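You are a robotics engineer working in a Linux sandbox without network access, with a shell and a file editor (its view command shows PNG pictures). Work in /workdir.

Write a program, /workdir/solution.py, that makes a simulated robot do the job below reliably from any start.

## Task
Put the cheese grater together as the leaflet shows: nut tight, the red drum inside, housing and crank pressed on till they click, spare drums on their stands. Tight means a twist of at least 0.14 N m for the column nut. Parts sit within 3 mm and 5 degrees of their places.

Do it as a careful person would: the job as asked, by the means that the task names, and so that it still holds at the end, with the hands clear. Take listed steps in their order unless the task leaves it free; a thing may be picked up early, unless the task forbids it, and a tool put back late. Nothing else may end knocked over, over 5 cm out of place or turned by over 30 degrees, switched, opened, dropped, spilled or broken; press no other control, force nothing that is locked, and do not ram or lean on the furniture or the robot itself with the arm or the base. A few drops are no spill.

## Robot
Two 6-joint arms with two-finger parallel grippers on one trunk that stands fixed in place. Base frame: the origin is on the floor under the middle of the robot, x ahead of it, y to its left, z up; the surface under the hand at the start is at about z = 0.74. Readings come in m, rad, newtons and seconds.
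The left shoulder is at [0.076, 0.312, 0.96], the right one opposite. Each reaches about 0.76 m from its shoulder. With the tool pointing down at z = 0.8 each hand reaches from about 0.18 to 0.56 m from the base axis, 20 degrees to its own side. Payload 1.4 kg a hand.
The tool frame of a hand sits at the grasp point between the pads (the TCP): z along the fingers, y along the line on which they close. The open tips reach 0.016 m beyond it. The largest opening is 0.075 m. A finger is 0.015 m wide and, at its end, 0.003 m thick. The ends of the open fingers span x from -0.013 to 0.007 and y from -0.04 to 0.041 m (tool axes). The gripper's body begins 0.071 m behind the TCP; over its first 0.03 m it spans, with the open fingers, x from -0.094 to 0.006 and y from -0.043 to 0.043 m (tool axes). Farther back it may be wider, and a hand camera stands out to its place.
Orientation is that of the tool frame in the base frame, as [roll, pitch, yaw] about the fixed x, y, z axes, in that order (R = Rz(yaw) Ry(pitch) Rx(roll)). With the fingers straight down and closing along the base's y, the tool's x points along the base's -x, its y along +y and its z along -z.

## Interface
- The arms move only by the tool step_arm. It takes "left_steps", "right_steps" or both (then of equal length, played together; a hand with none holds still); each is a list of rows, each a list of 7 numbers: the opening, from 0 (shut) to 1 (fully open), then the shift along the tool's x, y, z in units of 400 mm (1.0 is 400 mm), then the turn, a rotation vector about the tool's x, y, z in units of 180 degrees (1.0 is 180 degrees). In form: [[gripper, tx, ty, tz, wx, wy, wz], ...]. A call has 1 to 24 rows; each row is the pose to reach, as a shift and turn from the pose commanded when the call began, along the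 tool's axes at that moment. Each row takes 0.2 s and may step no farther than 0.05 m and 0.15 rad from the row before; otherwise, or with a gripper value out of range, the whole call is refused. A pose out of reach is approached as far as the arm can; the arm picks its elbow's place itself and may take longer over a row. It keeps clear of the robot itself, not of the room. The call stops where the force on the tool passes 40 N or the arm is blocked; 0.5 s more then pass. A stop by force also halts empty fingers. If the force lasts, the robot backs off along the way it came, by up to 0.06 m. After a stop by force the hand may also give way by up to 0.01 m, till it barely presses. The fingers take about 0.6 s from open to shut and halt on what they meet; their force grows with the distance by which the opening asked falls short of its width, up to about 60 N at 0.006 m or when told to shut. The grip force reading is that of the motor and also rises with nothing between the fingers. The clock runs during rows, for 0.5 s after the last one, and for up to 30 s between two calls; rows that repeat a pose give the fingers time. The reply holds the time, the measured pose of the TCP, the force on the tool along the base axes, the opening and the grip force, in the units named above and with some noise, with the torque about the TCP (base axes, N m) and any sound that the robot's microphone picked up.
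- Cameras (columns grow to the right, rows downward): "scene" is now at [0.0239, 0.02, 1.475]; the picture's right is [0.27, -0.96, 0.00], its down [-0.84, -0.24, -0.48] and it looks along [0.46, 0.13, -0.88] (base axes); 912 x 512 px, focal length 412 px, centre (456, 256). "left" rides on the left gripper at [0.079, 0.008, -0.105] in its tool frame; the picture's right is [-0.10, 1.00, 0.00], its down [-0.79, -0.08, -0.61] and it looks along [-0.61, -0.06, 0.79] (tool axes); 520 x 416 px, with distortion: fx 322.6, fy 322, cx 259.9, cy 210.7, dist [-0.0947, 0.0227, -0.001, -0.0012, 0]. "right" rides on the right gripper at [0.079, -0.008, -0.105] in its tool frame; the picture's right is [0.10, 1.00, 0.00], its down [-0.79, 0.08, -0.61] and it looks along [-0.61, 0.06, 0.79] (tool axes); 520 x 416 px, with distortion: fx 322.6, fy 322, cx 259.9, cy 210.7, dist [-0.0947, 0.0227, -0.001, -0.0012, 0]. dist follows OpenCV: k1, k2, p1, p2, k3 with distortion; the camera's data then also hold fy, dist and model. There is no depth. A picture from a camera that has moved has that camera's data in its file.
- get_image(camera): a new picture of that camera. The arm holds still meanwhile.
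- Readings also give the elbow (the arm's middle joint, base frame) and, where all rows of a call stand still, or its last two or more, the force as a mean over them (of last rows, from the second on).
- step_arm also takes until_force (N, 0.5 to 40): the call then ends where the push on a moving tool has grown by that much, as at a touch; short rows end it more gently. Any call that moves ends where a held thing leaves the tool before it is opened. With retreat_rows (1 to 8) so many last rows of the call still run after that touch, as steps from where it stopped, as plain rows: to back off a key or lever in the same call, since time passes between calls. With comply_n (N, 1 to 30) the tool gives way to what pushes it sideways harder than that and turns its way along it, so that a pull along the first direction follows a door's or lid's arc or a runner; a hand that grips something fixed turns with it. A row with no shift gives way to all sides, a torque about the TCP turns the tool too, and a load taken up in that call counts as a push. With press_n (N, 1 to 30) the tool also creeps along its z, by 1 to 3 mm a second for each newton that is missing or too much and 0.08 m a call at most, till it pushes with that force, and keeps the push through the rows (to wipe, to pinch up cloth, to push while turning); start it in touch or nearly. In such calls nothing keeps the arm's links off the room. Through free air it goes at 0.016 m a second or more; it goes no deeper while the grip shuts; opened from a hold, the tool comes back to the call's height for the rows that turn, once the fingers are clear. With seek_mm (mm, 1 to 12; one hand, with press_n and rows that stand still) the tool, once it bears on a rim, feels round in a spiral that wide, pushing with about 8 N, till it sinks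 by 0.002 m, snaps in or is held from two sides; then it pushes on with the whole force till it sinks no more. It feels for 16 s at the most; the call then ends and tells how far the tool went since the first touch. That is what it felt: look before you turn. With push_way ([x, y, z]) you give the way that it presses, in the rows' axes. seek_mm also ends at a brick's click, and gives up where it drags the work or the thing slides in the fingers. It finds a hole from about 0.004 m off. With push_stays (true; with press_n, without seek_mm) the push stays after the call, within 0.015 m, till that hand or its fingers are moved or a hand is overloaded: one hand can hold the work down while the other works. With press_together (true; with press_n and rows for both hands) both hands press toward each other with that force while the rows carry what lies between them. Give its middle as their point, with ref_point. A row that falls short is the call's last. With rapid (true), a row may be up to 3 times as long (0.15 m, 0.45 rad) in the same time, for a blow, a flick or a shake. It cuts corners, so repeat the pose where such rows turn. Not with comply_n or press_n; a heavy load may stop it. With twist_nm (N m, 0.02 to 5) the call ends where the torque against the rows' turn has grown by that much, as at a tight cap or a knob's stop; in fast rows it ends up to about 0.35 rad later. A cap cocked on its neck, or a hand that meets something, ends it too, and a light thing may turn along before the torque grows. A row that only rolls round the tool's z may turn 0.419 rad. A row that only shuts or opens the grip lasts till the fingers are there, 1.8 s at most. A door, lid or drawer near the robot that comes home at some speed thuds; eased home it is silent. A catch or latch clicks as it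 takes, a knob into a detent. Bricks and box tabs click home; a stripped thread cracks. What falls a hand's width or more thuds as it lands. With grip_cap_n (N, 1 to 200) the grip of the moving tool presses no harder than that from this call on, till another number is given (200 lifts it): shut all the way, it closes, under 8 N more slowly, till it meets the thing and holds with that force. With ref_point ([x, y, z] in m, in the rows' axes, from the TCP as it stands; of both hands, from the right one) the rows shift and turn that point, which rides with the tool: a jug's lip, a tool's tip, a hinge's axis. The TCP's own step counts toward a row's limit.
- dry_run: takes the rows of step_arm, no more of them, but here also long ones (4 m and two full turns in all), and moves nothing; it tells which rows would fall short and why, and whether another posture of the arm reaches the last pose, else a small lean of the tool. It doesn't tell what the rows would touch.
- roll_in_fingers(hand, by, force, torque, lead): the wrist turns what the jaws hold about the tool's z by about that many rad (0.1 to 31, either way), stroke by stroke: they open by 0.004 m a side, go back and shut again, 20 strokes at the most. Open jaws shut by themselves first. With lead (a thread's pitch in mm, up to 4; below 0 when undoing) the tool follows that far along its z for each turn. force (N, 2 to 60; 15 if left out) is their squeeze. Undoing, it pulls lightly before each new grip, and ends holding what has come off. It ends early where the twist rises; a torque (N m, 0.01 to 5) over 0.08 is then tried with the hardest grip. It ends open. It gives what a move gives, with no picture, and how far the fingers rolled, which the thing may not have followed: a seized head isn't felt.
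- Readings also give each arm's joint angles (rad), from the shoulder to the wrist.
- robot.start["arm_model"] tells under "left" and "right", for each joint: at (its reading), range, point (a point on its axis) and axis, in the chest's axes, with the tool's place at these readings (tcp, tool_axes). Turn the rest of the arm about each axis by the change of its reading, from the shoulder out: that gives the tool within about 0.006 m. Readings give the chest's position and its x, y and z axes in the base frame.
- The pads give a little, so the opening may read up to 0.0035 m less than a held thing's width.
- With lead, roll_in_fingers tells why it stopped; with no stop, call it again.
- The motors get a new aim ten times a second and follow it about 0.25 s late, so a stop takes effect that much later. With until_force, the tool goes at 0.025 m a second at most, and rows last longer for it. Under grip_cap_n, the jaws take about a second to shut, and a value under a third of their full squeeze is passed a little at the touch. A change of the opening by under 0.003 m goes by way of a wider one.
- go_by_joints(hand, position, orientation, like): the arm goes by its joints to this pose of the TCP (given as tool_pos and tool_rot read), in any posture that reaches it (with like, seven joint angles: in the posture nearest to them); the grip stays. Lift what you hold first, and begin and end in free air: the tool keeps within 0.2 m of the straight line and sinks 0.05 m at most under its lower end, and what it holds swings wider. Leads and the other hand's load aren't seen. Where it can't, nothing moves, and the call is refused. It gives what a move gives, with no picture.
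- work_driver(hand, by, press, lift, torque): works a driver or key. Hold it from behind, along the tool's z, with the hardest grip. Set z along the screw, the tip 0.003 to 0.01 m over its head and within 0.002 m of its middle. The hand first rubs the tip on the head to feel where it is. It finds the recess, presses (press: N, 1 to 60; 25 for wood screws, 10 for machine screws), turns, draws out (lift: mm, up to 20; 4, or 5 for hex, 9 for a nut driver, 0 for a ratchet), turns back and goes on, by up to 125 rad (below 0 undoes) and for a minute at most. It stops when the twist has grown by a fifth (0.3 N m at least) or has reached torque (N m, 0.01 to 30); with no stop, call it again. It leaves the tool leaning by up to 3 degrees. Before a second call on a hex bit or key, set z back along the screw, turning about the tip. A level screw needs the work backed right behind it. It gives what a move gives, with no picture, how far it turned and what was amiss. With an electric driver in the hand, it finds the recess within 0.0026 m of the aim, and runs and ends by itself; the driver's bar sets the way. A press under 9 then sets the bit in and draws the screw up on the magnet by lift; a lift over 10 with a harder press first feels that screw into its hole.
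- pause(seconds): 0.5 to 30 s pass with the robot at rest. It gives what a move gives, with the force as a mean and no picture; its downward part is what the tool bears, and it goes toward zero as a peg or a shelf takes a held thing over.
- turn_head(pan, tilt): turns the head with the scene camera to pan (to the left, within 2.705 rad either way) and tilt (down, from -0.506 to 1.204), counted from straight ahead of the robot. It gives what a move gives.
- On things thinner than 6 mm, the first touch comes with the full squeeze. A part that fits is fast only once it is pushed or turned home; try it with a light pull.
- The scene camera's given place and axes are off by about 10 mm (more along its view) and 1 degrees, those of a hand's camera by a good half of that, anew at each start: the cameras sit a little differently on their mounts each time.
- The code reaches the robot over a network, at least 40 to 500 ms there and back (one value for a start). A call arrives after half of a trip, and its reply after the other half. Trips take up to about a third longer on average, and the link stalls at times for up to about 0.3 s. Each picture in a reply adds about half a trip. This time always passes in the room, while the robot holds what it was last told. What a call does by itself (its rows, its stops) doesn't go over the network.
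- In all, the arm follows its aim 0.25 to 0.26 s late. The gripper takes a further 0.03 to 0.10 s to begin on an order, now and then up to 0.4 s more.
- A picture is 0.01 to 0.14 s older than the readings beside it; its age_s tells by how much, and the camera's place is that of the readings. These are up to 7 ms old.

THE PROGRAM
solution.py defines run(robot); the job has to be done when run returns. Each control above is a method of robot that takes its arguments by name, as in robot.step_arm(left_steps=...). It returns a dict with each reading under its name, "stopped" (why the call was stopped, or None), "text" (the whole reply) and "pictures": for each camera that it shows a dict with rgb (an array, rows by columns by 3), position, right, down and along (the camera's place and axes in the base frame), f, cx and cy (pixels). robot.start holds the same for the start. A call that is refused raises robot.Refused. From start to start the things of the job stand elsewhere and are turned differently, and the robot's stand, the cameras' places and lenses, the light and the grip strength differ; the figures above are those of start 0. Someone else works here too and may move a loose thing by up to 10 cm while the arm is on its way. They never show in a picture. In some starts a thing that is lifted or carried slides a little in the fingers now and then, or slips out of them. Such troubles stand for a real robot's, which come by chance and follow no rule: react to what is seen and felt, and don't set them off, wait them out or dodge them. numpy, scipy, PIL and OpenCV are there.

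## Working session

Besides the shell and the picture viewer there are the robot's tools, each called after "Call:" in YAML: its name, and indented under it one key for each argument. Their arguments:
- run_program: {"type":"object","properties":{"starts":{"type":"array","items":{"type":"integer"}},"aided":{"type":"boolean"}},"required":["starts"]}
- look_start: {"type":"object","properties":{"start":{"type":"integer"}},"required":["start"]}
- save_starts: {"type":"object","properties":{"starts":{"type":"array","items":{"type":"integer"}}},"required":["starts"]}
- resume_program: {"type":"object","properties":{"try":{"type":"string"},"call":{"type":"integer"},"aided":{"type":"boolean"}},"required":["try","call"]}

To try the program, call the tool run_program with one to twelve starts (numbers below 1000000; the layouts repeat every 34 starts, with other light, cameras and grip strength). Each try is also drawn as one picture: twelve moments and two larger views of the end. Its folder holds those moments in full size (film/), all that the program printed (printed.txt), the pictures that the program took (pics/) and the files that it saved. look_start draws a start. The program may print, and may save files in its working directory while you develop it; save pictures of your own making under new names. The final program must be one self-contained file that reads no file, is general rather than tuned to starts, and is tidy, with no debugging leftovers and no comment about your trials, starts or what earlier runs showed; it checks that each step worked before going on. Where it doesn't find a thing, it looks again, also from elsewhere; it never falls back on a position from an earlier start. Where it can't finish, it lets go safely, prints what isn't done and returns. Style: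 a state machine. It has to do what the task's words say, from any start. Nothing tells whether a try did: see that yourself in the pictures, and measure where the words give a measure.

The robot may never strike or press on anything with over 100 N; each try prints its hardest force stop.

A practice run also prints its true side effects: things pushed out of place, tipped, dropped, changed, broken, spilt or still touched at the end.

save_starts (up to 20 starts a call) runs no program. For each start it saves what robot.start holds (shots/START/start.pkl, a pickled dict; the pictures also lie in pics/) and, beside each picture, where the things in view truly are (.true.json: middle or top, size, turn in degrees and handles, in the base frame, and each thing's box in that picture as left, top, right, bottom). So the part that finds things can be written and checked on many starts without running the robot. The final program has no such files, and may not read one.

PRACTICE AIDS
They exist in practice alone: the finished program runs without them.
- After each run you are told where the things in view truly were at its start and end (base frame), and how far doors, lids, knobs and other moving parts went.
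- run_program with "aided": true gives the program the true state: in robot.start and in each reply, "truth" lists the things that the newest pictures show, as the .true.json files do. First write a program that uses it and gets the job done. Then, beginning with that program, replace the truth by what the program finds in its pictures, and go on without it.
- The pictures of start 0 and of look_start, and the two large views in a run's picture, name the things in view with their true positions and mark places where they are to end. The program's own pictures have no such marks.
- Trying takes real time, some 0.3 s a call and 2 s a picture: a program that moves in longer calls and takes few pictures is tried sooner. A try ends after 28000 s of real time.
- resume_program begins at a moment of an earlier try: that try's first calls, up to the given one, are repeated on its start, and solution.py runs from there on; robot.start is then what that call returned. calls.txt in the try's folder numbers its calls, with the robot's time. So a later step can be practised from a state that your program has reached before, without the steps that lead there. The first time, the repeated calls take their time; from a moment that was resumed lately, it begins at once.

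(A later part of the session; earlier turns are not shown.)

```bash
cd /workdir; cat src/i_plan.py src/j_move.py
```

```text
# ----------------------------------------------------------------------------
# Planning: clearances, grasps, paths and places to look from
# ----------------------------------------------------------------------------

REST = np.array([-0.7, -0.15, 1.65, 1.3, np.pi / 2, 0])
PARKED = np.array([-1.75, 0.1, 1.76, 1.2, np.pi / 2, 0])
SPARE, NUT_OPENING = 22 * MM, 39 * MM


class Obstacles:
    """The table and a set of solids and balls, to measure clearances against."""

    FAR = 0.04

    def __init__(self, placed, balls=None, table=TABLE):
        self.solids = [(solid, inv(T @ solid.T)) for kind, T in placed for solid in kind.solids]
        self.balls, self.table = balls, table

    @classmethod
    def around(cls, world, arm, skip=(), other_arm=True):
        """All that an arm has to keep clear of, but for what it holds and some things to skip."""
        other = world.other(arm)
        placed = [(t.kind, t.T) for t in world.things if t not in skip and t is not arm.load]
        balls = other.beads(other.tool.T[None], other.q[None], other.width) if other_arm else None
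        return cls(placed, balls)

    def clearance(self, middles, radii=0.0):
        """For each of a stack of sets of balls, the smallest gap to anything, up to FAR."""
        gaps = np.minimum((middles[..., 2] - radii).min(1) - self.table, self.FAR)
        centre = middles.mean(1)
        extent = (np.linalg.norm(middles - centre[:, None], axis=2) + radii).max(1)
        for solid, back in self.solids:
            near = np.flatnonzero(solid.distance(apply(back, centre)) - extent < gaps)
            if len(near):
                gaps[near] = np.minimum(gaps[near], (solid.distance(apply(back, middles[near])) - radii).min(1))
        if self.balls is not None:
            others, sizes = self.balls[0][0], self.balls[1]
            few = (sizes > 0.01) | (np.arange(len(sizes)) % 5 == 0)
            for ball, size in zip(others[few], np.maximum(sizes[few], 0.012)):
                near = np.flatnonzero(np.linalg.norm(centre - ball, axis=1) - extent - size < gaps)
                if len(near):
                    apart = np.linalg.norm(middles[near] - ball, axis=2) - radii - size
                    gaps[near] = np.minimum(gaps[near], apart.min(1))
        return gaps

    def hide(self, point, eyes):
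        """How far, from 0 to 1, a point is hidden from each of some places."""
        return ramp(self.clearance(point + np.linspace(0.12, 0.9, 14)[:, None] * (eyes - point)[:, None]), 0.012, -0.003)


def opening_for(width):
    return np.minimum(width + np.minimum(width + 5 * MM, SPARE), OPEN)


class Grasps:
    """Ways in which the hand can hold a shape; grasps that its symmetry makes alike share a family."""

    def __init__(self, rows):
        self.G, self.widths, self.costs, self.firm, self.family = map(np.array, zip(*rows))
        self.families = self.family.max() + 1

    @classmethod
    def of(cls, kind):
        rows, families, itself = [], {}, Obstacles([(kind, np.eye(4))], table=-1)
        for grip in kind.grips:
            middles, radii = hand_beads([grip.width, grip.width + 8 * MM])
            for heading, lean, flip in product(grip.headings, range(0, 181, kind.lean_step), (0, 1)):
                G = grip.hand(heading, lean, flip)
                alike = (grip, lean, flip, heading % (360 // kind.fold) if kind.fold else 0)
                shut, closing = itself.clearance(apply(G, middles), np.where(radii > 0.01, radii, 0))
                if shut > -0.6 * MM and closing > 2.3 * MM:
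                    rows.append((G, grip.width, grip.cost, grip.firm, families.setdefault(alike, len(families))))
        return cls(rows)

    @classmethod
    def on_rim(cls):
        """Poses in which the half-open fingers bear on the rim of a drum's open end."""
        grip, rows = Grip((0, 0, 0), ANY, 26, 3), []
        for heading, lean, flip in product(grip.headings, range(100, 181, 10), (0, 1)):
            G = grip.hand(heading, lean, flip)
            beads = apply(G, hand_beads(opening_for(grip.width))[0][0])
            foremost = beads[np.linalg.norm(beads[:, :2], axis=1) < 30 * MM, 2].max()
            rows.append((shifted(G, -foremost * EZ), grip.width, (180 - lean) / 60, True, 0))
        return cls(rows)

    @classmethod
    def held(cls, arm):
        fold = arm.load.kind.fold or 72
        turns = [pose(R=rot(EZ * 2 * np.pi * k / fold)) for k in range(fold)]
        return cls([(turn @ inv(arm.load.local), arm.width, 0.0, True, 0) for turn in turns])


GRASPS = {kind: Grasps.of(kind) for kind in {step.kind for step in KIT.values()}}


def way_out(T):
    """The direction in which a hand leaves a grasp: back and up, in the plane of its fingers."""
    y, z = T[..., :3, 1], T[..., :3, 2]
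    return unit(0.8 * (EZ - y * y[..., 2:]) - z)


class Station:
    """A pose at which a part is taken or left, with what each grasp costs there for each arm."""

    def __init__(self, part, T, lift=0.04 * EZ, seat=False):
        self.part, self.T, self.lift, self.seat = part, T, lift, seat
        self.grasps, self.costs = GRASPS[part.kind], {}

    def assess(self, arm, obstacles, wanted=None, slack=0):
        """Fills in the costs of the grasps of the wanted families, and gives each family's least."""
        grasps = self.grasps
        allowed = grasps.firm & (arm.hand in KIT[self.part.name].hands) | (not self.seat)
        i = np.flatnonzero(allowed if wanted is None else allowed & wanted[grasps.family])
        T = self.T @ grasps.G[i]
        cost = grasps.costs[i] + 1.2 * np.arccos(np.clip(-T[:, 2, 2], -1, 1)) ** 2
        itself = Obstacles([(self.part.kind, self.T)], table=-1)
        checks = [(0, 0, True), (0, 1, False), (0.05, 0, True), (0.025, 0, True), (0, 0, False)]
        for out, lifted, _ in checks[:3]:
            room = arm.solve(shifted(T, out * way_out(T) + lifted * self.lift))[1]
            i, T, cost = (a[room > 0.06 - 0.05 * slack] for a in (i, T, cost + 0.6 * ramp(room, 0.3, 0.06) ** 2))
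        for out, lifted, is_open in checks:
            if not len(i):
                break
            there = shifted(T, out * way_out(T) + lifted * self.lift)
            widths = opening_for(grasps.widths[i]) if is_open else grasps.widths[i]
            beads = arm.beads(there, arm.solve(there)[0], widths)
            clear = obstacles.clearance(*beads)
            cost = cost + 0.35 * ramp(clear, 0.012, 0) ** 2
            if out:
                clear = np.minimum(clear, itself.clearance(*beads) + 2 * MM)
            i, T, cost = (a[clear > -2 * MM * slack] for a in (i, T, cost))
        if len(i):
            cost = cost + 0.6 * obstacles.hide(apply(self.T, self.part.kind.mesh.middle) + self.lift,
                                               (T @ arm.camera.local)[:, :3, 3] + self.lift)
        self.costs[arm] = np.full(len(grasps.G), np.inf)
        self.costs[arm][i] = cost
        least = np.full(grasps.families, np.inf)
        np.minimum.at(least, grasps.family[i], cost)
        return least

    def best(self, arm, family):
        return int(np.argmin(np.where(self.grasps.family == family, self.costs[arm], np.inf)))


class Transfer:
    """One carry: the arm, its grasp in the part's axes, and the station where the part is left."""

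    def __init__(self, arm, family, origin, target, cost):
        i = origin.best(arm, family)
        self.arm, self.grasp, self.width = arm, origin.grasps.G[i], origin.grasps.widths[i]
        self.family, self.target, self.cost = family, target, cost


class Planner:
    """Chooses grasps, stopovers, paths and viewpoints."""

    STOPOVER_COST = 3.0

    def __init__(self, world):
        self.world = world
        self.rng = np.random.default_rng(0)

    def free_spots(self, part, count=6):
        """Well-spread places on the board with room for a part."""
        world = self.world
        inset = part.kind.mesh.radius * 0.75
        x, y = np.arange(-0.43 + inset, 0.43 - inset, 0.015), np.arange(-0.165 + inset, 0.14 - inset, 0.012)
        spots = apply(world.board.T, np.stack(np.meshgrid(x, y, 0.02), -1).reshape(-1, 3))
        others = Obstacles([(t.kind, t.T) for t in world.things if t not in (part, world.board)], table=-1)
        others.FAR = 0.2
        room = np.minimum(others.clearance(spots[:, None]), world.bare(spots)) - inset
        merit = np.where(room > 0.004, np.minimum(room, 0.04) - 0.3 * np.abs(spots[:, 0] - 0.38), -np.inf)
        chosen = []
        while len(chosen) < count and np.isfinite(merit.max()):
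            chosen.append(spots[merit.argmax()])
            merit[np.linalg.norm(spots - chosen[-1], axis=1) < 0.09] = -np.inf
        return chosen

    def stopovers(self, part, any_way_up):
        """Stations on the board at which a part can be put down."""
        others = Obstacles([(t.kind, t.T) for t in self.world.things if t is not part])
        ways = [R for R in part.kind.ways_to_lie(30) if any_way_up or R[2] @ part.kind.rests[0][2] > 0.99]
        poses = [part.kind.laid(R, spot, TABLE + 12 * MM) for spot in self.free_spots(part) for R in ways]
        return [Station(part, T) for T in poses if others.clearance(apply(T, part.kind.hull)[None] + 6 * MM * EZ) > 4 * MM]

    def seats(self, part):
        """The stations at which a part is let go of when it has been fitted."""
        world, step = self.world, KIT[part.name]
        way = world.way(part)
        T = shifted(world.home(part), -step.short * way)
        rolls = world.shaft_turn + np.arange(30, 360, 60) * DEG if part.kind is CRANK else [0]
        return [Station(part, T @ pose(R=rot(EZ * roll)), (step.short - step.stroke - step.hover) * way, True)
                for roll in rolls]

    def placing(self, arm, stations):
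        """The best pose at which an arm can leave its load, held as it is, at one of some stations."""
        obstacles, grasps = Obstacles.around(self.world, arm, other_arm=False), Grasps.held(arm)
        for station in stations:
            station.grasps = grasps
        costs = [station.assess(arm, obstacles, slack=1)[0] for station in stations]
        if not np.isfinite(costs).any():
            return None
        station = stations[np.argmin(costs)]
        return station.T @ grasps.G[station.best(arm, 0)] @ arm.load.local

    def bearing(self, arm, drum):
        """The best pose, in a drum's axes, in which a hand can push it home."""
        station = Station(drum, drum.T, -0.02 * drum.T[:3, 2])
        station.grasps = Grasps.on_rim()
        least = station.assess(arm, Obstacles.around(self.world, arm, [drum]), slack=1)[0]
        return station.grasps.G[station.best(arm, 0)] if np.isfinite(least) else None

    def transfer(self, part, shunned=()):
        """The first carry on the cheapest way to one of a part's seats, with stopovers if need be."""
        arms, families = self.world.arms, GRASPS[part.kind].families
        obstacles = [Obstacles.around(self.world, arm, [part], other_arm=False) for arm in arms]

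        def assess(stations, wanted=None):
            masks = [None, None] if wanted is None else wanted.reshape(2, -1)
            return np.array([np.concatenate([s.assess(*entry) for entry in zip(arms, obstacles, masks)])
                             for s in stations]).reshape(len(stations), 2 * families)

        def cheapest(stations, costs):
            if not np.isfinite(costs).any():
                return None
            k, way = np.unravel_index(costs.argmin(), costs.shape)
            return Transfer(arms[way // families], way % families, origin, stations[k], costs.min())

        origin, seats = Station(part, part.T), self.seats(part)
        take, leave = assess([origin])[0], assess(seats)
        for arm, family in shunned:
            take[arms.index(arm) * families + family] += 1.5
        best = cheapest(seats, take + leave)
        if best is not None and best.cost < take.min() + leave.min() + self.STOPOVER_COST:
            return best
        leave = leave.min(0)
        for thorough in (False, True):
            stops = self.stopovers(part, thorough)
            at = assess(stops, None if thorough else np.isfinite(take) | np.isfinite(leave))
            onward = (at + leave).min(1, initial=np.inf) + self.STOPOVER_COST
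            for _ in range(2 * thorough):
                relay = (at + onward[:, None]).min(0, initial=np.inf)
                onward = np.minimum(onward, (at + relay).min(1, initial=np.inf) + self.STOPOVER_COST)
            via = cheapest(stops, take + at + onward[:, None])
            if via is not None or best is not None:
                return min(filter(None, (best, via)), key=lambda t: t.cost)
        return None

    def stroke(self, nut):
        """The arm, and its hand's poses in the base's axes, that turn the nut best in one grip."""
        world, best = self.world, (0, None, None)
        for arm, lean in product(world.arms, np.arange(-50, 66, 2.5)):
            G = pose(12.5 * MM * EZ, rot(EY * (180 - lean) * DEG)) @ pose([1 * MM, 0, -10 * MM])
            poses = np.array([world.seat(nut) @ pose(R=rot(-EZ * turn * DEG)) @ G for turn in range(0, 480, 4)])
            q, room = arm.solve(world.base.T @ poses)
            middles, radii = arm.beads(world.base.T @ poses, q, NUT_OPENING)
            obstacles = Obstacles.around(world, arm, [nut], other_arm=False)
            for palm_room, worth in ((8 * MM, 1.0), (4 * MM, 0.7), (0, 0.4)):
                free = room > 0.03
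                if free.any():
                    free[free] = obstacles.clearance(middles[free], radii + palm_room * (radii > 0.01)) > -1.5 * MM
                for first, last in np.flatnonzero(np.diff(np.r_[False, free, False])).reshape(-1, 2):
                    spare = max(last - first - 28, 0) // 2
                    merit = worth * (min(last - first, 28) - 1) * np.cos(lean * DEG) ** 2
                    best = max(best, (merit, arm, poses[first + spare:last - spare]), key=lambda entry: entry[0])
        return best[1:]

    def gaps(self, arm, obstacles, q, width):
        """Clearance of an arm and its load in each of some postures."""
        T = np.array([arm.tool.stand @ arm.chain.forward(row + arm.tool.terms[0]) for row in q])
        gaps = obstacles.clearance(*arm.beads(T, q, width))
        if arm.load is not None:
            gaps = np.minimum(gaps, obstacles.clearance(apply(T @ arm.load.local, arm.load.kind.hull)))
        return gaps

    def hemmed_in(self, arm):
        return self.gaps(arm, Obstacles.around(self.world, arm), arm.q[None], arm.width)[0] < 8 * MM

    def path(self, arm, goal, width):
        """Postures that lead to the goal's through free air, with as wide a margin as can be had, or None."""
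        ways = (self.way(arm, goal, width, margin * MM, wild)
                for margin, wild in ((22, False), (13, False), (13, True), (6, True)))
        return next(filter(None, ways), None)

    def way(self, arm, goal, width, margin, wild):
        obstacles, start = Obstacles.around(self.world, arm), arm.q
        ends = self.gaps(arm, obstacles, np.array([start, goal]), width)
        A, B = arm.tool.T, arm.tool.place(goal)

        def length(a, b):
            return norm((b - a) * [0.4, 0.4, 0.3, 0.25, 0.17, 0.12])

        def free(a, b):
            q = np.linspace(a, b, 2 + int(length(a, b) / 0.018))
            want = np.minimum(margin, (ends + 7 * margin * np.array([(length(start, r), length(r, goal)) for r in q])).min(1))
            return all((self.gaps(arm, obstacles, q[k::3], width) > want[k::3] - 1.5 * MM).all() for k in range(min(3, len(q))))

        def exits(T, q):
            moves = [h * EZ + back * unit(arm.chain.points[1] - T[:3, 3]) for h, back in
                     ((0.04, 0), (0.09, 0), (0.03, 0.06), (0.1, 0.08), (0.16, 0.03), (0.2, 0.12), (0.05, 0.15))]
            moves += [d * way_out(T) for d in (0.05, 0.11)] + [d * EY + 0.03 * EZ for d in (-0.08, 0.08)]
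            if wild:
                moves = self.rng.normal(0, 0.08, (25, 3)) + 0.07 * EZ
            near = arm.solve(np.array([shifted(T, d) for d in moves]))[0]
            near = np.clip(near, arm.chain.low + 0.05, arm.chain.high - 0.05)
            return [row for row in near if row[2] + arm.chain.crook > 0.3 and free(q, row)]

        if free(start, goal):
            return [goal]
        routes = list(product([start] + exits(A, start), [goal] + exits(B, goal)))
        routes += [(a, np.r_[(a[0] + b[0]) / 2, REST[1:3], (a[3:] + b[3:]) / 2], b) for a, b in routes]
        routes.sort(key=lambda r: sum(length(a, b) for a, b in zip([start, *r], [*r, goal])))
        for route in routes[:250]:
            if all(free(a, b) for a, b in zip(route, route[1:])):
                return [*route, goal]
        return None

    def viewpoints(self, arm, point, far=0.2, prefer=None, subject=()):
        """Postures, best first, from which an arm's camera has a clear view of a point."""
        n = 2500
        heading, dip = self.rng.uniform(-np.pi, np.pi, n), self.rng.uniform(5, 85, n) * DEG
        sight = np.column_stack([np.cos(dip) * np.cos(heading), np.cos(dip) * np.sin(heading), -np.sin(dip)])
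        y = unit(np.cross(sight, self.rng.normal(size=(n, 3))))
        distance = far * self.rng.uniform(0.85, 1.7, n)
        T = np.tile(np.eye(4), (n, 1, 1))
        T[:, :3] = np.stack([np.cross(y, sight), y, sight, point - distance[:, None] * sight], 2)
        T = T @ pose(R=rot(-EX * 0.27)) @ inv(arm.camera.local)
        q, room = arm.solve(T)
        cost = 1.5 * distance / far + 0.5 * np.linalg.norm(q - (arm.q + REST) / 2, axis=1) + (prefer(sight) if prefer else 0)
        i = np.flatnonzero(room > 0.1)
        i = i[np.argsort(cost[i])][:500]
        if not len(i):
            return []
        i = i[Obstacles.around(self.world, arm).clearance(*arm.beads(T[i], q[i], OPEN)) > 0.025]
        if not len(i):
            return []
        hidden = Obstacles.around(self.world, arm, subject).hide(point, point - distance[i, None] * sight[i])
        return q[i[np.argsort(cost[i] + 3 * hidden)]]


# ----------------------------------------------------------------------------
# Moving the arms
# ----------------------------------------------------------------------------

class Mishap(Exception):
    """A step did not work."""


class Slip(Mishap):
    """A call ended because what the fingers held did not follow them."""


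def line(A, B, step):
    """Poses from A, which is left out, to B."""
    d = gap(A, B)
    count = 1 + int(max(norm(d[:3]), 0.15 * norm(d[3:])) / step)
    return [nudged(A, d * k / count) for k in range(1, count + 1)]


class Driver:
    """Moves the arms by their joint angles, allowing for the joints' friction and softness.

    `latched` tells that a catch has been heard to take and has not let go since.
    """

    STIFFNESS = np.array([80, 80, 80, 10, 10, 10])
    FRICTION, FRICTION_PER_LOAD = np.array([0.25, 0.2, 0.25, 0.04, 0.04, 0.04]), 0.066
    LEARNING = np.array([0.15, 0.35, 0.35, 0.2, 0.15, 0.1])
    PART_WEIGHT = 0.5

    def __init__(self, robot, world, planner):
        self.robot, self.world, self.planner = robot, world, planner
        self.latched = False

    def call(self, control, **arguments):
        try:
            reply = getattr(self.robot, control)(**arguments)
        except self.robot.Refused as refusal:
            raise Mishap(f"{control} was refused: {refusal}") from None
        for arm in self.world.arms:
            arm.read(reply)
        for sound in re.findall(r"\b(snap|click|pop)", reply["text"]):
            self.latched = sound != "pop"
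        return reply

    def aim_for(self, arm, q, lead, push=0.0):
        """The command that brings the joints to q when they move in the directions of lead."""
        friction = self.FRICTION + self.FRICTION_PER_LOAD * np.abs(arm.tool.factors(q)[1])
        force = push + self.PART_WEIGHT * EZ * (arm.load is not None)
        torque = lead * friction + arm.chain.jacobian(q)[:3].T @ force
        return q + torque / self.STIFFNESS + ((1 - lead) * arm.drag[0] + (1 + lead) * arm.drag[1]) / 2

    def anchor(self, arm):
        """Gives an arm a known commanded pose, where it stands, for later rows to count from."""
        if arm.anchored:
            return
        aim = self.aim_for(arm, arm.q, 0)
        T = arm.chain.forward(aim)
        self.call("go_by_joints", hand=arm.hand, position=T[:3, 3].tolist(),
                  orientation=Rotation.from_matrix(T[:3, :3]).as_euler("xyz").tolist(),
                  like=np.insert(aim, 2, 0).tolist())
        arm.aim, arm.anchored = aim, True

    @staticmethod
    def rows_needed(arm, a, b):
        """The length of a move between two postures, in rows."""
        T = [arm.chain.forward(q) for q in np.linspace(a, b, 2 + int(norm(b - a) / 0.1))]
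        steps = np.array([gap(A, B) for A, B in zip(T, T[1:])]).reshape(-1, 2, 3)
        return len(steps) * (np.linalg.norm(steps, axis=2) / [0.047, 0.14]).max()

    def play(self, routes, **options):
        """Commands each arm through its postures, with as many rows between them as they need."""
        for arm in routes:
            self.anchor(arm)
        routes = {arm: np.clip(route, arm.chain.low + 0.003, arm.chain.high - 0.003) for arm, route in routes.items()}
        rows = {arm: [q for a, b in zip([arm.aim, *route], route)
                      for q in np.linspace(a, b, 2 + int(self.rows_needed(arm, a, b)))[1:]]
                for arm, route in routes.items()}
        count = max(map(len, rows.values()))
        for first in range(0, count, 24):
            chunks = {arm: (qs + qs[-1:] * count)[first:min(first + 24, count)] for arm, qs in rows.items()}
            steps = {}
            for arm, chunk in chunks.items():
                moves = inv(arm.chain.forward(arm.aim)) @ [arm.chain.forward(q) for q in chunk]
                steps[arm.hand + "_steps"] = [np.r_[arm.opening / OPEN, D[:3, 3] / 0.4, rotvec(D) / np.pi].tolist()
                                              for D in moves]
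            reply = self.call("step_arm", **steps, **options)
            short = "out of reach" in reply["text"]
            for arm, chunk in chunks.items():
                arm.aim, arm.anchored = chunk[-1], not (short or reply["stopped"])
            if reply["stopped"]:
                raise (Slip if "left the tool" in reply["stopped"] else Mishap)(reply["stopped"])
            if short and (first + 24 < count or any(norm(arm.aim - arm.q) > 0.2 for arm in chunks)):
                raise Mishap("a pose was out of reach")

    def travel(self, arm, goal, opening=None):
        """Takes an arm to a posture through free air."""
        self.anchor(arm)
        route = self.planner.path(arm, goal, max(arm.width, opening or 0))
        if route is None:
            raise Mishap(f"the {arm.hand} arm has no free way")
        last = goal - [q for q in (arm.q + 1e-6, *route) if norm(q - goal) > 0][-1]
        arm.lead = np.tanh(last / 0.005)
        aim, row = self.aim_for(arm, goal, arm.lead), last / max(self.rows_needed(arm, goal - last, goal), 1)
        arm.opening = arm.opening if opening is None else opening
        self.play({arm: [q for q in route if norm(q - goal) > 0] + [aim - 0.6 * row, aim - 0.15 * row, aim]})
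        self.learn_drag(arm, goal, 0.4)

    def rest(self, arm):
        if min(norm(arm.q - REST), norm(arm.q - PARKED)) > 0.2:
            self.travel(arm, REST)

    def park(self):
        """Swings both arms out of the head's sight."""
        if self.world.base.known:
            for arm in sorted(self.world.arms, key=lambda arm: self.planner.path(arm, REST, arm.width) is None):
                self.rest(arm)
        self.play({arm: [PARKED] for arm in self.world.arms})

    def learn_drag(self, arm, goal, trust=1.0):
        """Learns from a free move how much more or less than expected each joint trails."""
        ways = np.maximum([-arm.lead, arm.lead], 0)
        arm.drag = arm.drag + ways * trust * self.LEARNING * (np.clip(goal - arm.q, -0.015, 0.015) - 0.1 * arm.drag)

    def aims(self, arm, poses, push=0.0):
        """Commands that take the hand through true poses, in each of which it is to exert a force."""
        route, q = [], arm.q
        for T, force in zip(poses, np.broadcast_to(push, (len(poses), 3))):
            target = arm.tool.joints_for(T)
            arm.lead = np.clip(arm.lead + (target - q) / 0.002, -1, 1)
            route.append(self.aim_for(arm, target, arm.lead, force))
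            q = target
        return route

    def glide(self, arm, poses, push=0.0):
        self.play({arm: self.aims(arm, poses, push)})

    def relax(self, arm):
        """Takes the push off a hand that bears on something."""
        arm.lead = 0 * arm.lead
        self.play({arm: list(np.linspace(arm.aim, self.aim_for(arm, arm.q, 0), 4)[1:])})

    def settle(self, arm, T, tolerance=1.5 * MM, step=15 * MM):
        """Takes the hand straight to a true pose in free air, and corrects it until it is there."""
        for _ in range(3):
            miss = gap(arm.tool.T, T)
            if max(norm(miss[:3]), 0.06 * norm(miss[3:])) < tolerance:
                break
            self.glide(arm, line(arm.tool.T, T, step))
            if arm.force > 12 and norm(gap(arm.tool.T, T)[:3]) > 5 * MM:
                self.relax(arm)
                raise Mishap(f"something is in the {arm.hand} hand's way")
            self.learn_drag(arm, arm.tool.joints_for(T))

    def grip(self, arm, opening, squeeze=200, then=(), push=0.0):
        """Opens or shuts the fingers, and then takes the hand through some true poses."""
        self.anchor(arm)
        arm.opening = opening
        self.play({arm: [arm.aim] + self.aims(arm, then, push)}, grip_cap_n=squeeze)
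```

```bash
cd /workdir; cat src/f_track.py src/g_body.py; sed -n 100,163p src/d_kit.py; cat dev/t45.py
```

```text
# ----------------------------------------------------------------------------
# Fitting a shape to the edges in a picture
# ----------------------------------------------------------------------------

class Contour:
    """The edge points that a shape shows when it stands at A in a camera's axes."""

    def __init__(self, view, kind, A, screens=(), most=320):
        mesh = kind.mesh
        self.view, self.pitch = view, 3.0
        per_pixel = max(norm(apply(A, mesh.middle)), 0.1) / view.focal[0]
        i, rim = mesh.outline(inv(A)[:3, 3], self.pitch * per_pixel)
        pts = apply(A, mesh.points[i])
        keep = view.shows(view.project(pts)) & (pts[:, 2] > 0.02)
        if keep.sum() > 2 * most:
            self.pitch = max(self.pitch, mesh.spacing / per_pixel) * keep.sum() / (2 * most)
            few = mesh.rank[i] < mesh.spacing / (self.pitch * per_pixel)
            i, rim, pts, keep = i[few], rim[few], pts[few], keep[few]
        bare = ~mesh.hides(A, pts)
        keep &= bare
        for screen, B in screens:
            keep[keep] = ~screen.hides(B, pts[keep])
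        self.points, self.tangents, self.rim = mesh.points[i[keep]], mesh.tangents[i[keep]], rim[keep]
        self.count, self.share = int(keep.sum()), keep.sum() / max(bare.sum(), 1)

    def pixels(self, A):
        """Where the points fall in the picture, and the directions across the contour there."""
        pts = apply(A, self.points)
        uv = self.view.project(pts)
        along = unit(self.view.project(pts + 1e-4 * self.tangents @ A[:3, :3].T) - uv)
        return uv, along[:, ::-1] * [1, -1]

    def slopes(self, A):
        """How each pixel moves with the shape's shift and turn and with the lens errors."""
        pts = apply(A, self.points)
        uv = self.view.project(pts)
        shift = np.moveaxis(self.view.project(pts + 1e-5 * np.eye(3)[:, None]) - uv, 0, 2) / 1e-5
        turn = np.cross((pts - A[:3, 3])[:, None], shift)
        zoom = ((uv - self.view.centre) / self.view.focal)[..., None]
        return np.concatenate([shift, turn, zoom, np.broadcast_to(np.eye(2), (len(uv), 2, 2))], 2)


def paint_pixels(view, kind, A, screens=()):
    """Pixels at which a shape that stands at A in the camera's axes shows its own colour."""
    pts, normals = kind.paint
    pts = apply(A, pts[(normals * unit(inv(A)[:3, 3] - pts)).sum(1) > 0.25])
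    pts = pts[view.shows(view.project(pts)) & (pts[:, 2] > 0.02)]
    for screen, B in [(kind.mesh, A), *screens]:
        pts = pts[~screen.hides(B, pts)]
    return view.project(pts)


class Fit:
    """The pose near a guess that best explains a picture's edges, and how well it does."""

    FEWEST = 14

    def __init__(self, view, kind, guess, doubt, screens=()):
        self.view, self.kind, self.guess, self.screens = view, kind, guess, screens
        self.doubt = doubt if len(doubt) == 9 else block_diag(doubt, np.zeros((3, 3)))
        self.step, self.quality = np.zeros(9), 0.0
        self.contour = Contour(view, kind, guess, screens)
        if not self.visible:
            return
        slopes = self.contour.slopes(guess)
        blur = np.sqrt(np.einsum("nai,ij,naj->", slopes, self.doubt, slopes) / (2 * len(slopes)))
        if blur > 2.5:
            self.search(slopes)
        for sigma in (3.5, 2.3, 1.5, 1.0) if blur > 2 else (2.3, 1.5, 1.0) if blur > 1 else (1.5, 1.0):
            if self.step.any():
                self.contour = Contour(view, kind, self.A, screens)
            if self.visible:
                self.refine(sigma)

    @property
    def A(self):
        return nudged(self.guess, self.step[:6])

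    @property
    def visible(self):
        return self.contour.count >= self.FEWEST

    @property
    def telling(self):
        """Whether enough of the shape is in sight to tell if it is there."""
        return self.visible and (self.contour.share >= 0.3 or self.contour.count >= 120)

    def search(self, slopes):
        """Tries shifts in the picture, together with the most doubtful other motions."""
        mean = slopes.mean(0)
        cov = mean @ self.doubt @ mean.T + np.eye(2)
        follow = self.doubt @ mean.T @ np.linalg.inv(cov)
        sizes, ways = np.linalg.eigh(self.doubt - follow @ mean @ self.doubt)
        root = ways * np.sqrt(np.maximum(sizes, 0))
        _, sizes, ways = np.linalg.svd((slopes - mean).reshape(-1, 9) @ root / np.sqrt(len(slopes)), False)
        counts = np.minimum(np.round(sizes[:3] * 0.45), (4, 2, 1)).astype(int)
        trials = np.stack(np.meshgrid(*[np.arange(-n, n + 1) * 2.4 / (n + 0.7) for n in counts]), -1).reshape(-1, 3)
        reach = int(min(3.2 * np.sqrt(cov.diagonal().max()), 60))
        shifts = square(reach, 2 if reach < 30 else 3)
        far = (shifts @ np.linalg.inv(cov) * shifts).sum(1)
        shifts, far = shifts[far < 12], far[far < 12]
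        best, stride = -np.inf, 1 + self.contour.count // 200
        for trial in trials[(trials ** 2).sum(1) < 7]:
            step = root @ ways[:3].T @ trial
            uv, normal = self.contour.pixels(nudged(self.guess, step[:6]))
            score = self.view.match(uv[::stride], normal[::stride], shifts) - 0.004 * (far + trial @ trial)
            if score.max() > best:
                best, self.step = score.max(), step + follow @ shifts[score.argmax()]

    def refine(self, sigma):
        A, start = self.A, self.step
        uv, normal = self.contour.pixels(A)
        J = np.einsum("na,nai->ni", normal, self.contour.slopes(A))
        offsets, strengths = self.view.edges_across(uv, normal, int(2.5 * sigma + 2))
        beside = rivals(uv, normal, self.contour.pitch)
        drawn = np.r_[start[:6], 0, 0, 0]
        for _ in range(4):
            miss, trust = pull(offsets - (J @ (self.step - drawn))[:, None], strengths, beside, sigma)
            weighted = J.T * (trust / sigma ** 2)
            self.H, self.b = weighted @ J, weighted @ (1.3 * miss + J @ self.step)
            self.step = self.doubt @ np.linalg.solve(np.eye(9) + self.H @ self.doubt, self.b)
        offsets = offsets - (J @ (self.step - drawn))[:, None]
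        self.quality = float((strengths * np.exp(-0.5 * offsets ** 2)).max(1).mean())

    def evidence(self):
        """The normal equations of the fit, weakened by what the shape's model cannot be trusted for."""
        middle = apply(self.A, self.contour.points.mean(0))
        away = carry(self.A[:3, 3] - middle) @ both(frame_z(middle))
        floor = away @ spread(0.1 + norm(middle) * np.array([0.6, 0.6, 4.0]), np.array([0.35, 0.35, 0.15])) @ away.T
        soften = np.linalg.inv(np.eye(9) + self.H @ block_diag(self.kind.roughness ** 2 * floor, np.zeros((3, 3))))
        return soften @ self.H, soften @ self.b

    def surprise(self):
        """Squared number of deviations by which the fit disagrees with the guess."""
        H, b = self.evidence()
        step = np.linalg.lstsq(H[:6, :6], b[:6], rcond=1e-7)[0]
        return float(step @ np.linalg.solve(np.eye(9) + H @ self.doubt, b)[:6])


# ----------------------------------------------------------------------------
# The robot's own shape; the hand is given in mm in the tool's axes
# ----------------------------------------------------------------------------

OPEN = 0.075
MOUNTS = {"left": pose([0.079, 0.0078, -0.104], rot([-0.497, -0.5477, 1.6017])),
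          "right": pose([0.079, -0.0078, -0.1045], rot([-0.5335, -0.4845, 1.415]))}
FINGER_SECTIONS = [  # z, back x, front x at the pad, front x at the outside, thickness
    (-66, -90, 16, 8, 24), (-56, -88, 15, 8, 21.5), (-48, -68, 14, 8, 19), (-30, -45, 12, 7.5, 13.5),
    (-3, -22, 8.5, 7, 5.5), (16, -6, 6, 5.5, 2.6)]


def finger_mesh(margin=1.3):
    sections = FINGER_SECTIONS + [(16 + margin, 0, 0, 0, 0)]
    rings = [[(front + margin, -margin, z), (outer + margin, thick + margin, z),
              (back - margin, thick + margin, z), (back - margin, -margin, z)]
             for z, back, front, outer, thick in sections]
    return Mesh([(np.array(rings) * MM, "sharp")], 0.05)


def finger_beads():
    """Points on a finger's pad and outside, each with the room (mm) that it wants around it."""
    sections, beads = np.array(FINGER_SECTIONS, float), []
    for z in (15.5, 9, 1, -9, -20, -33, -47, -62):
        back, front, outer, thick = (np.interp(z, sections[:, 0], column) for column in sections[:, 1:].T)
        room = 1 + (16 - z) * 0.07
        for share in np.linspace(0, 1, 2 + int((front - back) // 22)):
            beads += [(back + share * (front - back), 0, z, room), (back + share * (outer - back), thick, z, room)]
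    return np.array(beads) * MM


def hand_beads(widths):
    """Balls that cover the hand at some openings: their middles for each opening, and their radii."""
    beads = np.vstack([FINGER_BEADS, FINGER_BEADS * [1, -1, 1, 1], PALM_BEADS])
    side = np.r_[np.ones(len(FINGER_BEADS)), -np.ones(len(FINGER_BEADS)), np.zeros(len(PALM_BEADS))]
    return beads[:, :3] + np.reshape(widths, (-1, 1, 1)) / 2 * side[:, None] * EY, beads[:, 3]


FINGER_BEADS = finger_beads()
PALM_BEADS = MM * np.array(
    [(x, y, -80, 20) for x in (-82, -44, -6) for y in (-40, -14, 14, 40)]
    + [(-44, 0, z, 42) for z in (-115, -145)] + [(-44, 0, -175, 52)]
    + [(x, 0, -122, 14) for x in (10, 32, 54)] + [(87, 0, -119, 29)])
FINGER = finger_mesh()
PALM = Mesh([block(50, 52, 1, -86, -64, (-44, 0, 0)), block(31, 31, 25, -200, -86, (-44, 0, 0))], 0.05)
STALK = Mesh([block(46, 7, 1, -130, -114, (32, 0, 0)), block(15, 14, 1, -136, -104, (87, 0, 0))], 0.05)
LIMB = Mesh([block(72, 72, 55, -65, 325)], 0.05)
DECK = Kind([block(116.5, 420, 1, 820, 880, (45, 0, 0))], [Solid(118, 420, 0, 740, 882, (45, 0, 0))], spacing=6)


class Arm:
    """One arm: its readings, its commanded pose, its estimated true pose and its camera."""

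    def __init__(self, belief, hand, start):
        self.hand = hand
        self.chain = Chain(start["arm_model"][hand], np.round(start["chest position"], 3))
        self.tool = Tool(belief, self.chain, np.array(start[hand + "_joint angles"])[Chain.USED])
        self.camera = Camera(belief, hand, self.tool, MOUNTS[hand], spread(4.5, 0.5))
        self.load, self.load_width = None, 0.0
        self.read(start)
        self.aim, self.opening, self.anchored = self.q, OPEN, False
        self.drag, self.lead = np.zeros((2, 6)), np.zeros(6)

    @property
    def holding(self):
        return self.load is not None and self.width > 0.5 * self.load_width

    def read(self, reply):
        """Takes the joint angles from a reply, refined by the finer reading of the tool's pose."""
        q = np.array(reply[self.hand + "_joint angles"])[Chain.USED]
        T = pose(reply[self.hand + "_tool_pos"], Rotation.from_euler("xyz", reply[self.hand + "_tool_rot"]).as_matrix())
        J = self.chain.jacobian(q)
        self.q = q + J.T @ np.linalg.solve(J @ J.T + spread(0.05, 0.012) / 1e-3 ** 2, gap(self.chain.forward(q), T))
        self.width = reply[self.hand + "_grip_width"]
        self.force, self.twist = norm(reply[self.hand + "_ft_force"]), reply[self.hand + "_wrist_torque"][2]
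        self.tool.follow(self.q)

    def solve(self, T):
        """Rough readings for a stack of true tool poses, and the room left to the joints' limits."""
        q = self.chain.inverse(inv(self.tool.stand) @ T)
        shifted_q = q[0] - self.tool.terms[0]
        return shifted_q, np.minimum(q[1], np.minimum(shifted_q - self.chain.low, self.chain.high - shifted_q).min(1))

    def beads(self, T, q, widths):
        """Balls that cover hand and forearm in a stack of postures, and their radii."""
        middles, radii = hand_beads(widths)
        elbow, wrist = (apply(self.tool.stand, p)[:, None] for p in self.chain.elbow_and_wrist(q))
        limb = wrist + (elbow - wrist) * np.linspace(0, 1, 6)[:, None]
        return np.concatenate([apply(T, middles), limb], 1), np.r_[radii, np.full(6, 0.052)]

    def meshes(self, fingers_only):
        T = self.tool.T
        meshes = [(FINGER, T @ np.diag([1, side, 1, 1]) @ pose(EY * self.width / 2)) for side in (1, -1)]
        if fingers_only:
            return meshes
        joints = [apply(self.tool.stand @ link, p) for link, p in zip(self.chain.links(self.q), self.chain.points)]
        limbs = [(LIMB, pose(a, frame_z(b - a))) for a, b in zip(joints[1:3], joints[2:4])]
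        return meshes + limbs + [(PALM, T), (STALK, T)]
    grips=[Grip((-2.5, 0, 87), ON_Y, 44, 11), Grip((-2.5, 0, 94), ON_X, 50, 7, 0.3),
           Grip((-2.5, 0, 51), ON_Y, 61, 12, 0.4), Grip((-27, 0, 51), ANY, 61, 8, 0.6, ALONG_X.T, firm=False)])
CRANK = Kind(
    [lathe([(0, 0), (11, 0), (11, 21), (0, 21)], sides=24), block(27.5, 6.5, 1, 15.5, 21, (27.5, 0, 0)),
     lathe([(0, 14.5), (11, 14.5), (11, 52.6), (7.5, 56), (0, 56)], (55, 0, 0), sides=24)],
    [rod(11, 0, 21), Solid(27.5, 6.5, 0, 15, 21, (27.5, 0, 0)), rod(11, 14.5, 56, (55, 0, 0))],
    rests=[-EY, EY],
    grips=[Grip((25, 0, 18.2), ON_X, 5.5, 5, axes=ALONG_X), Grip((55, 0, 38), ANY, 22, 7, firm=False)])
CHUTE = Kind(
    [loft([(25.4, 22.3, 4, 0), (28.7, 25.9, 7.8, 0), (28.7, 25.9, 7.8, 10)]),
     loft([(28.7, 25.9, 7.8, 10), (25.2, 22.2, 4.5, 54.1), (21.7, 18.7, 1.3, 54.1), (21.7, 18.7, 1.3, 11),
           (25.4, 22.3, 4, 11), (25.4, 22.3, 4, 0), (26, 23, 4, 0)])],
    [Solid(29, 26, 7, 0, 14), Solid(27, 24, 5, 0, 55)],
    fold=2, rests=[-EZ, EZ, (1, 0, 0.075), (0, 1, 0.075)],
    grips=[Grip((0, 0, 38), ON_X, 55, 12), Grip((0, 0, 38), ON_Y, 49, 12)])
PUSHER = Kind(
    [loft([(0, 0, 0, 0), (20, 17.9, 1.5, 0), (20, 17.9, 1.5, 60.3)]), block(25, 22.4, 3.5, 60.3, 63.1),
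     lathe([(11.4, 63.1), (11.1, 63.1), (11.1, 80.1), (8.9, 82.3), (0, 82.3)], sides=24)],
    [Solid(20, 18, 1, 0, 61), Solid(25.5, 22.5, 3, 60, 64), rod(11, 0, 83)],
    fold=2, rests=[-EZ, (1, 0, -0.083), (0, 1, -0.075)],
    grips=[Grip((0, 0, 76), ANY, 22, 7), Grip((0, 0, 40), ON_X, 40, 10, 0.3), Grip((0, 0, 40), ON_Y, 36, 10, 0.3)])
CUP = Kind(
    [lathe([(0, 0), (23.9, 0), (28.5, 51.3), (24.8, 51.3), (20.2, 4.7), (0, 4.7)])],
    [rod(25.5, 0, 52), rod(27, 17, 52), rod(28.5, 35, 52)],
    fold=0, rests=[-EZ, EZ, (1, 0, -0.088)], grips=[Grip((0, 0, 45), ANY, 57, 11)])
LEAN = rot(-EX * 30 * DEG)
LEAFLET = Kind([block(210, 1, 0.5, 0, 305, R=LEAN)], [Solid(220, 50, 0, 0, 315, (0, 45, -26), LEAN)],
               rests=[-EZ], spacing=6)

# A colour is log(red / green) and log(green / blue) beside the board's, and their deviations.
PALE, CLEAR, DARK, GREY = "pale", "clear", "dark", (-0.21, -0.39, 0.09, 0.13)
PURPLE, GREEN, BLUE = (0.17, -0.78, 0.18, 0.35), (-0.62, 0.3, 0.25, 0.35), (-0.58, -0.85, 0.3, 0.4)
RED, ORANGE, YELLOW = (0.98, 0.1, 0.35, 0.28), (0.5, 0.65, 0.15, 0.35), (0.12, 1.3, 0.12, 0.55)


class Step:
    """One step of the leaflet. Places are in mm in the base's axes: x to the right, y away, z up.

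    The part goes on its support along `way` and may touch it over the last `stroke` of that way.
    It is brought to `hover` before that, and the hand lets go of it `short` of its seat.
    A part that clicks has to be pressed over the last `catch`; over the last `slide` its own weight
    takes it home; into a shallow seat it is worked in circles of radius `rub`. Only some `hands` can fit it.
    """

    def __init__(self, kind, colour, support, seat, stroke, way=-EZ, turn=None, hover=12, short=0, catch=0, slide=0,
                 rub=0, hands=HANDS):
        self.kind, self.colour, self.support, self.hands = kind, colour, support, hands
        self.seat, self.way = pose(np.array(seat) * MM, turn), way
        self.stroke, self.hover, self.short = stroke * MM, hover * MM, short * MM
        self.catch, self.slide, self.rub = catch * MM, slide * MM, rub * MM


KIT = {
    "column": Step(COLUMN, PALE, "base", (55, 6, 14), 18),
    "nut": Step(NUT, PURPLE, "base", (55, 47, 20.3), 12, short=6.3),
    "green drum": Step(DRUM, GREEN, "base", (-96, 44.5, 15.3), 10),
    "blue drum": Step(DRUM, BLUE, "base", (-26, 44.5, 15.3), 10),
    "housing": Step(HOUSING, PALE, "column", (57.6, -35.2, 80.6), 20, catch=5),
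    "red drum": Step(DRUM, RED, "housing", (11.6, -35.2, 131.3), 66, EX, ALONG_X, hover=34, short=7, hands=["left"]),
    "crank": Step(CRANK, DARK, "housing", (95.8, -35.2, 131.3), 15, -EX, ALONG_X, catch=4, hands=["right"]),
    "chute": Step(CHUTE, CLEAR, "housing", (55, -35.2, 166.8), 10),
    "pusher": Step(PUSHER, ORANGE, "housing", (55, -35.2, 162), 60, slide=20),
    "cup": Step(CUP, YELLOW, "base", (-24, -35, 14.8), 4, slide=4, rub=2),
}
import pickle,numpy as np
np.set_printoptions(precision=1,suppress=True,linewidth=200); N=np.linalg.norm
D=sorted(sum([pickle.load(open(f'/tmp/inhand{k}.pkl','rb')) for k in (0,1)],[]),key=lambda d:d[:2]); print(len(D))
for run,n,p,R in D:
    k=np.argmax([r['m']-.03*i for i,r in enumerate(R)])
    if k and N(R[k]['d']-R[0]['d'])>2 or N(R[0]['e'])>7: print(run[:3]+run[9:],n,p[:6],' | '.join('q%.2f m%.2f s%.0f d%.1f e%.1f'%(r['q'],r['m'],r['s'],N(r['d']),N(r['e'])) for r in R))
```

```bash
cd /workdir; python3 dev/sum.py 035_start81; tail -40 runs/035_start81/o.txt | cut -c1-200; cat dev/zz.py | head -30; cat dev/cut.sh
```

```text
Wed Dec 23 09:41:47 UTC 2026
#### 035_start81
 #0 | COL#24 r30 (2.3,0.6) d4 | NUT#55 r29 [#75 the fingers do not find the nut on its stud.] (7.6,6.2) [#84 the nut is not home.] [#89 no hand can take the nut to its place.] !!AttributeError: 'NoneType' object has no attribute 'arm' t= 191
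     nut True q0.84 n76 s7 d[ 0.8  1.   1.3  1.1  0.4 -0.4] err [-2.3  2.2  0.3] tilt 0.8/1
  #68 pic right
     nut True q0.68 n79 s6 d[ 0.  -0.1 -0.6 -0.5  0.3 -0.8] err [ 1.1  0.8 -1.6] tilt 1.0/2
== #68 t=159 real=289 mem=185,cpu=58 fit nut
  #72 pic right
     nut True q0.64 n77 s9 d[-0.6 -1.3  8.7  0.1 -0.1  0.1] err [ 8.1  2.2 -5.1] tilt 0.6/2
   > to 2 #73 h 5.9 [2.1 1.3 5.9] [ 0.2 -0.6  0.1] F [-4.0, -2.4, 1.3] w 0.0267
== #75 t=167 real=297 mem=185,cpu=58 tighten nut
  #77 pic right
     nut False q0.34 n80 s11 d[ 0.2  2.2 -0.8  0.4  0.  -0.2] err [ 8.1  9.3 -4.9] tilt 0.0/32
   height 3.0 False
   truth nut [0.59, -0.05, 0.789] -144.0 32
   twist 0.05
PRINT Trouble: the fingers do not find the nut on its stud.
== #82 t=178 real=309 mem=185,cpu=59 recover nut
== #84 t=181 real=311 mem=185,cpu=59 verify nut
  #85 pic right
  #87 pic right
     nut False q0.44 n49 s4 d[-7.8 -3.  12.7  2.9  2.  -1.6] err [34.   2.6  3.1] tilt 0.0/0
  #89 pic right
     nut True q0.70 n40 s13 d[ 1.3 -7.8 -6.1  3.3 -2.6  4.7] err [28.   0.6 -3.8] tilt 6.2/0
   misfit 7.6 mm 6.2 deg in base [56.8 39.7 16.5]
   truth nut [0.564, -0.044, 0.781] -99.0 0
   truth base [0.552, 0.012, 0.768] -90.0 0
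PRINT Trouble: the nut is not home.
== #89 t=191 real=318 mem=185,cpu=61 plan nut
PRINT Trouble: no hand can take the nut to its place.
== #89 t=191 real=341 mem=185,cpu=83 recover nut
== #89 t=191 real=341 mem=185,cpu=83 verify nut
Traceback (most recent call last):
  File "solution.py", line 2700, in drive
    name=state.__name__; state=job.step(state) if hasattr(job,'step') else state()
                               ~~~~~~~~^^^^^^^
  File "solution.py", line 2408, in step
    return state()
  File "solution.py", line 2536, in verify
    world, part, arm, seen = self.world, self.part, self.transfer.arm, False
                                                    ^^^^^^^^^^^^^^^^^
AttributeError: 'NoneType' object has no attribute 'arm'

"""zz.py run part n n n (suffix b=before, r=raw): zoomed overlays"""
import sys; A=sys.argv[1:]; sys.argv=['x']
exec(open('/workdir/dev/show.py').read())
ims=[]
for a in A[2:]:
    W,v,tr=at(A[0],int(a.rstrip('br')),not a.endswith('b')); p=W.parts.get(A[1],W.base)
    ims.append(zoom(W,v,p.middle,*((70,3) if p.kind is NUT else (110,2)),[W.leaflet] if a.endswith('r') else None,.6))
grid(ims,3)
# cut.sh run from to
awk -v a=$2 -v b=$3 '{ if (match($0,/#[0-9]+/)) n=substr($0,RSTART+1,RLENGTH-1)+0; if (n>=a && n<=b) print }' /workdir/runs/$1*/o.txt | grep -v 'truth base' | sed 's/ real=[0-9]* cpu=[0-9]*//; s/  */ /g' | cut -c1-${4:-125}
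```

```bash
cd /workdir; bash dev/cut.sh 035_start104 426 470
```

```text
 #426 pic scene
== #426 t=808 real=958 mem=188,cpu=105 inspect chute
 #429 pic right
 chute True q0.56 n375 s0 d[-0.1 -0. 0. 0. -0. 0. ] err [-1. 0.3 0.3] tilt 1.5/0
 find chute True 1.11 err [-1. 0.3 0.3] tilt 1.5/0
== #429 t=821 real=966 mem=188,cpu=108 plan chute
 plan right tilt 51 at [-0. 4.6 38.7] w 0.055 seat True cost 2.0
== #429 t=821 real=966 mem=188,cpu=108 pick chute
 #431 pic right
 board False q0.69 n387 s57 d[ 0.7 0. 0.3 -0.2 -0.1 -0. ] 
 chute True q0.71 n306 s4 d[-1.5 2. -0.8 0.1 -0.3 -1.1] err [-1.7 -0.6 2.3] tilt 1.2/0
== #433 t=831 real=973 mem=188,cpu=109 carry chute
 #435 pic right
 board False q0.68 n366 s55 d[ 1. -0.1 0.4 -0.3 -0.1 -0.1] 
 crank False q0.39 n128 s14 d[ 0.2 0.5 -0.4 0.7 -0.1 0.3] err [ -0.2 -0.2 -55. ] tilt 90.9/90
 chute True q0.82 n150 s1 d[-0.1 -0.2 -0.6 1. -0. -0.1] err [-2. -0.4 2. ] tilt 0.8/1
 #437 pic right
 housing False q0.30 n320 s8 d[ 1.1 -0.9 0.7 0.1 -0.2 0.2] err [ -6.9 -59.4 0.5] tilt 0.5/0
 chute True q0.82 n150 s0 d[-0.1 -0.1 -0.2 0.1 -0.1 -0.1] err [-3.7 4.9 0.3] tilt 11.2/12
== #437 t=836 real=982 mem=188,cpu=111 fit chute
 #441 pic right
 housing False q0.29 n340 s2 d[ 0.6 0.1 0.6 -0.2 -0. 0.1] err [ -6.9 -60.4 0.5] tilt 0.5/0
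 chute True q0.81 n150 s1 d[-0.1 0.1 0.2 -0.4 -0.2 -0. ] err [-3.4 5.3 0.9] tilt 12.1/13
 > to -2 #442 h 7.6 [ 4. -61.8 7.6] [-10.8 -0.1 -5.3] F [1.1, -5.8, 4.5] w 0.0541
PRINT Trouble: something is in the right hand's way.
== #444 t=853 real=1005 mem=188,cpu=111 recover chute
 #447 pic right
 chute True q0.83 n150 s1 d[-0. 0. -0.2 0.4 -0.1 0. ] err [-1.7 0.4 1.8] tilt 0.7/2
== #452 t=863 real=1015 mem=188,cpu=112 search chute
 #455 pic scene
 column False q0.25 n46 s9 d[ 1.3 -0.8 0.4 -0. -0.1 -0.2] err [ 4.9 -66.8 0.2] tilt 0.4/0
 green drum False q0.46 n113 s10 d[-2.9 0.4 -0.4 0. -0.2 -0.5] err [ -9.2 -63.2 -0.3] tilt 0.3/0
 blue drum False q0.40 n104 s2 d[-0.3 0.1 -0.1 -0. -0. -0.1] err [ -3.3 -63.6 0.2] tilt 0.1/0
 housing False q0.39 n96 s5 d[ 1.2 -0.5 0.3 -0. -0.1 -0.1] err [ 5.2 -70.1 0.5] tilt 0.5/0
 crank False q0.11 n40 s5 d[ 0.2 1.3 -0.5 0.1 0.1 0.2] err [ 11.9 -71.8 -55. ] tilt 90.9/90
 find pusher True 1.22 err [-0.3 1. 0.4] tilt 1.4/0
 #457 pic right
 nut False q0.25 n14 s7 d[-0. -0.1 -0.1 0. -0. 0. ] err [ 5.4 -64. -0.3] tilt 0.4/0
 crank False q0.32 n50 s20 d[ 4.5 0.7 -1.1 0.6 1.1 -0.5] err [ 12. -71.8 -55. ] tilt 90.9/90
 chute True q0.67 n196 s3 d[ 0.2 1.7 -1.7 -0.3 0.7 0.7] err [-2.9 1.1 3.7] tilt 0.9/0
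 chute True q0.67 n204 s0 d[ 0.1 0.5 -1.6 -0.2 0.1 0. ] err [-3.8 0.7 5.8] tilt 1.1/0
 find chute True 1.16 err [-3.8 0.7 5.8] tilt 1.1/0
== #457 t=872 real=1029 mem=188,cpu=119 inspect chute
 #459 pic right
 base False q0.26 n314 s5 d[ 0.4 -1.1 0.1 0.3 0.3 -0.7] 
 column False q0.39 n92 s20 d[-0.5 -0.4 -0.6 -0.1 -0.1 0.3] err [ 4.8 -66.9 0.2] tilt 0.3/0
 #460 pic scene
 base False q0.39 n254 s7 d[-0.2 -0.3 0. 0. -0.1 -0.3] 
 column False q0.38 n31 s13 d[ 3.7 -4.5 2.3 0. -0.2 -0.4] err [ 4.7 -66.9 0.2] tilt 0.4/0
 find base True 1.06 
 crank False q0.39 n60 s5 d[-0.4 -0.1 0. -0. 0.1 -0. ] err [ -0.8 -0.5 -55. ] tilt 90.9/90
PRINT Trouble: the base is not where it was.
== #460 t=880 real=1035 mem=188,cpu=121 recover chute
== #460 t=880 real=1035 mem=188,cpu=121 search chute
 #463 pic scene
 crank False q0.40 n59 s5 d[-0.5 -0.4 0.1 0.1 -0. -0. ] err [ -0.5 -0.6 -55. ] tilt 90.9/90
 #465 pic right
 chute True q0.73 n187 s2 d[ 0.2 -1.1 1.7 0.1 0.2 -0.3] err [-3.5 0.6 4.4] tilt 1.0/0
 chute True q0.73 n187 s0 d[-0. -0. 0. 0. -0. -0.] err [-2.8 0.6 3.1] tilt 1.1/0
 find chute True 1.26 err [-2.8 0.6 3.1] tilt 1.1/0
== #465 t=890 real=1048 mem=219,cpu=127 inspect chute
 #467 pic right
 chute True q0.57 n380 s0 d[ 0. -0. 0. -0. -0. 0.] err [-1.7 -0.7 2. ] tilt 1.2/0
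 find chute True 1.13 err [-1.7 -0.7 2. ] tilt 1.2/0
== #467 t=898 real=1056 mem=219,cpu=131 plan chute
 plan left tilt 49 at [-0. 4.6 38.7] w 0.055 seat True cost 1.9
== #467 t=898 real=1056 mem=219,cpu=131 pick chute
```

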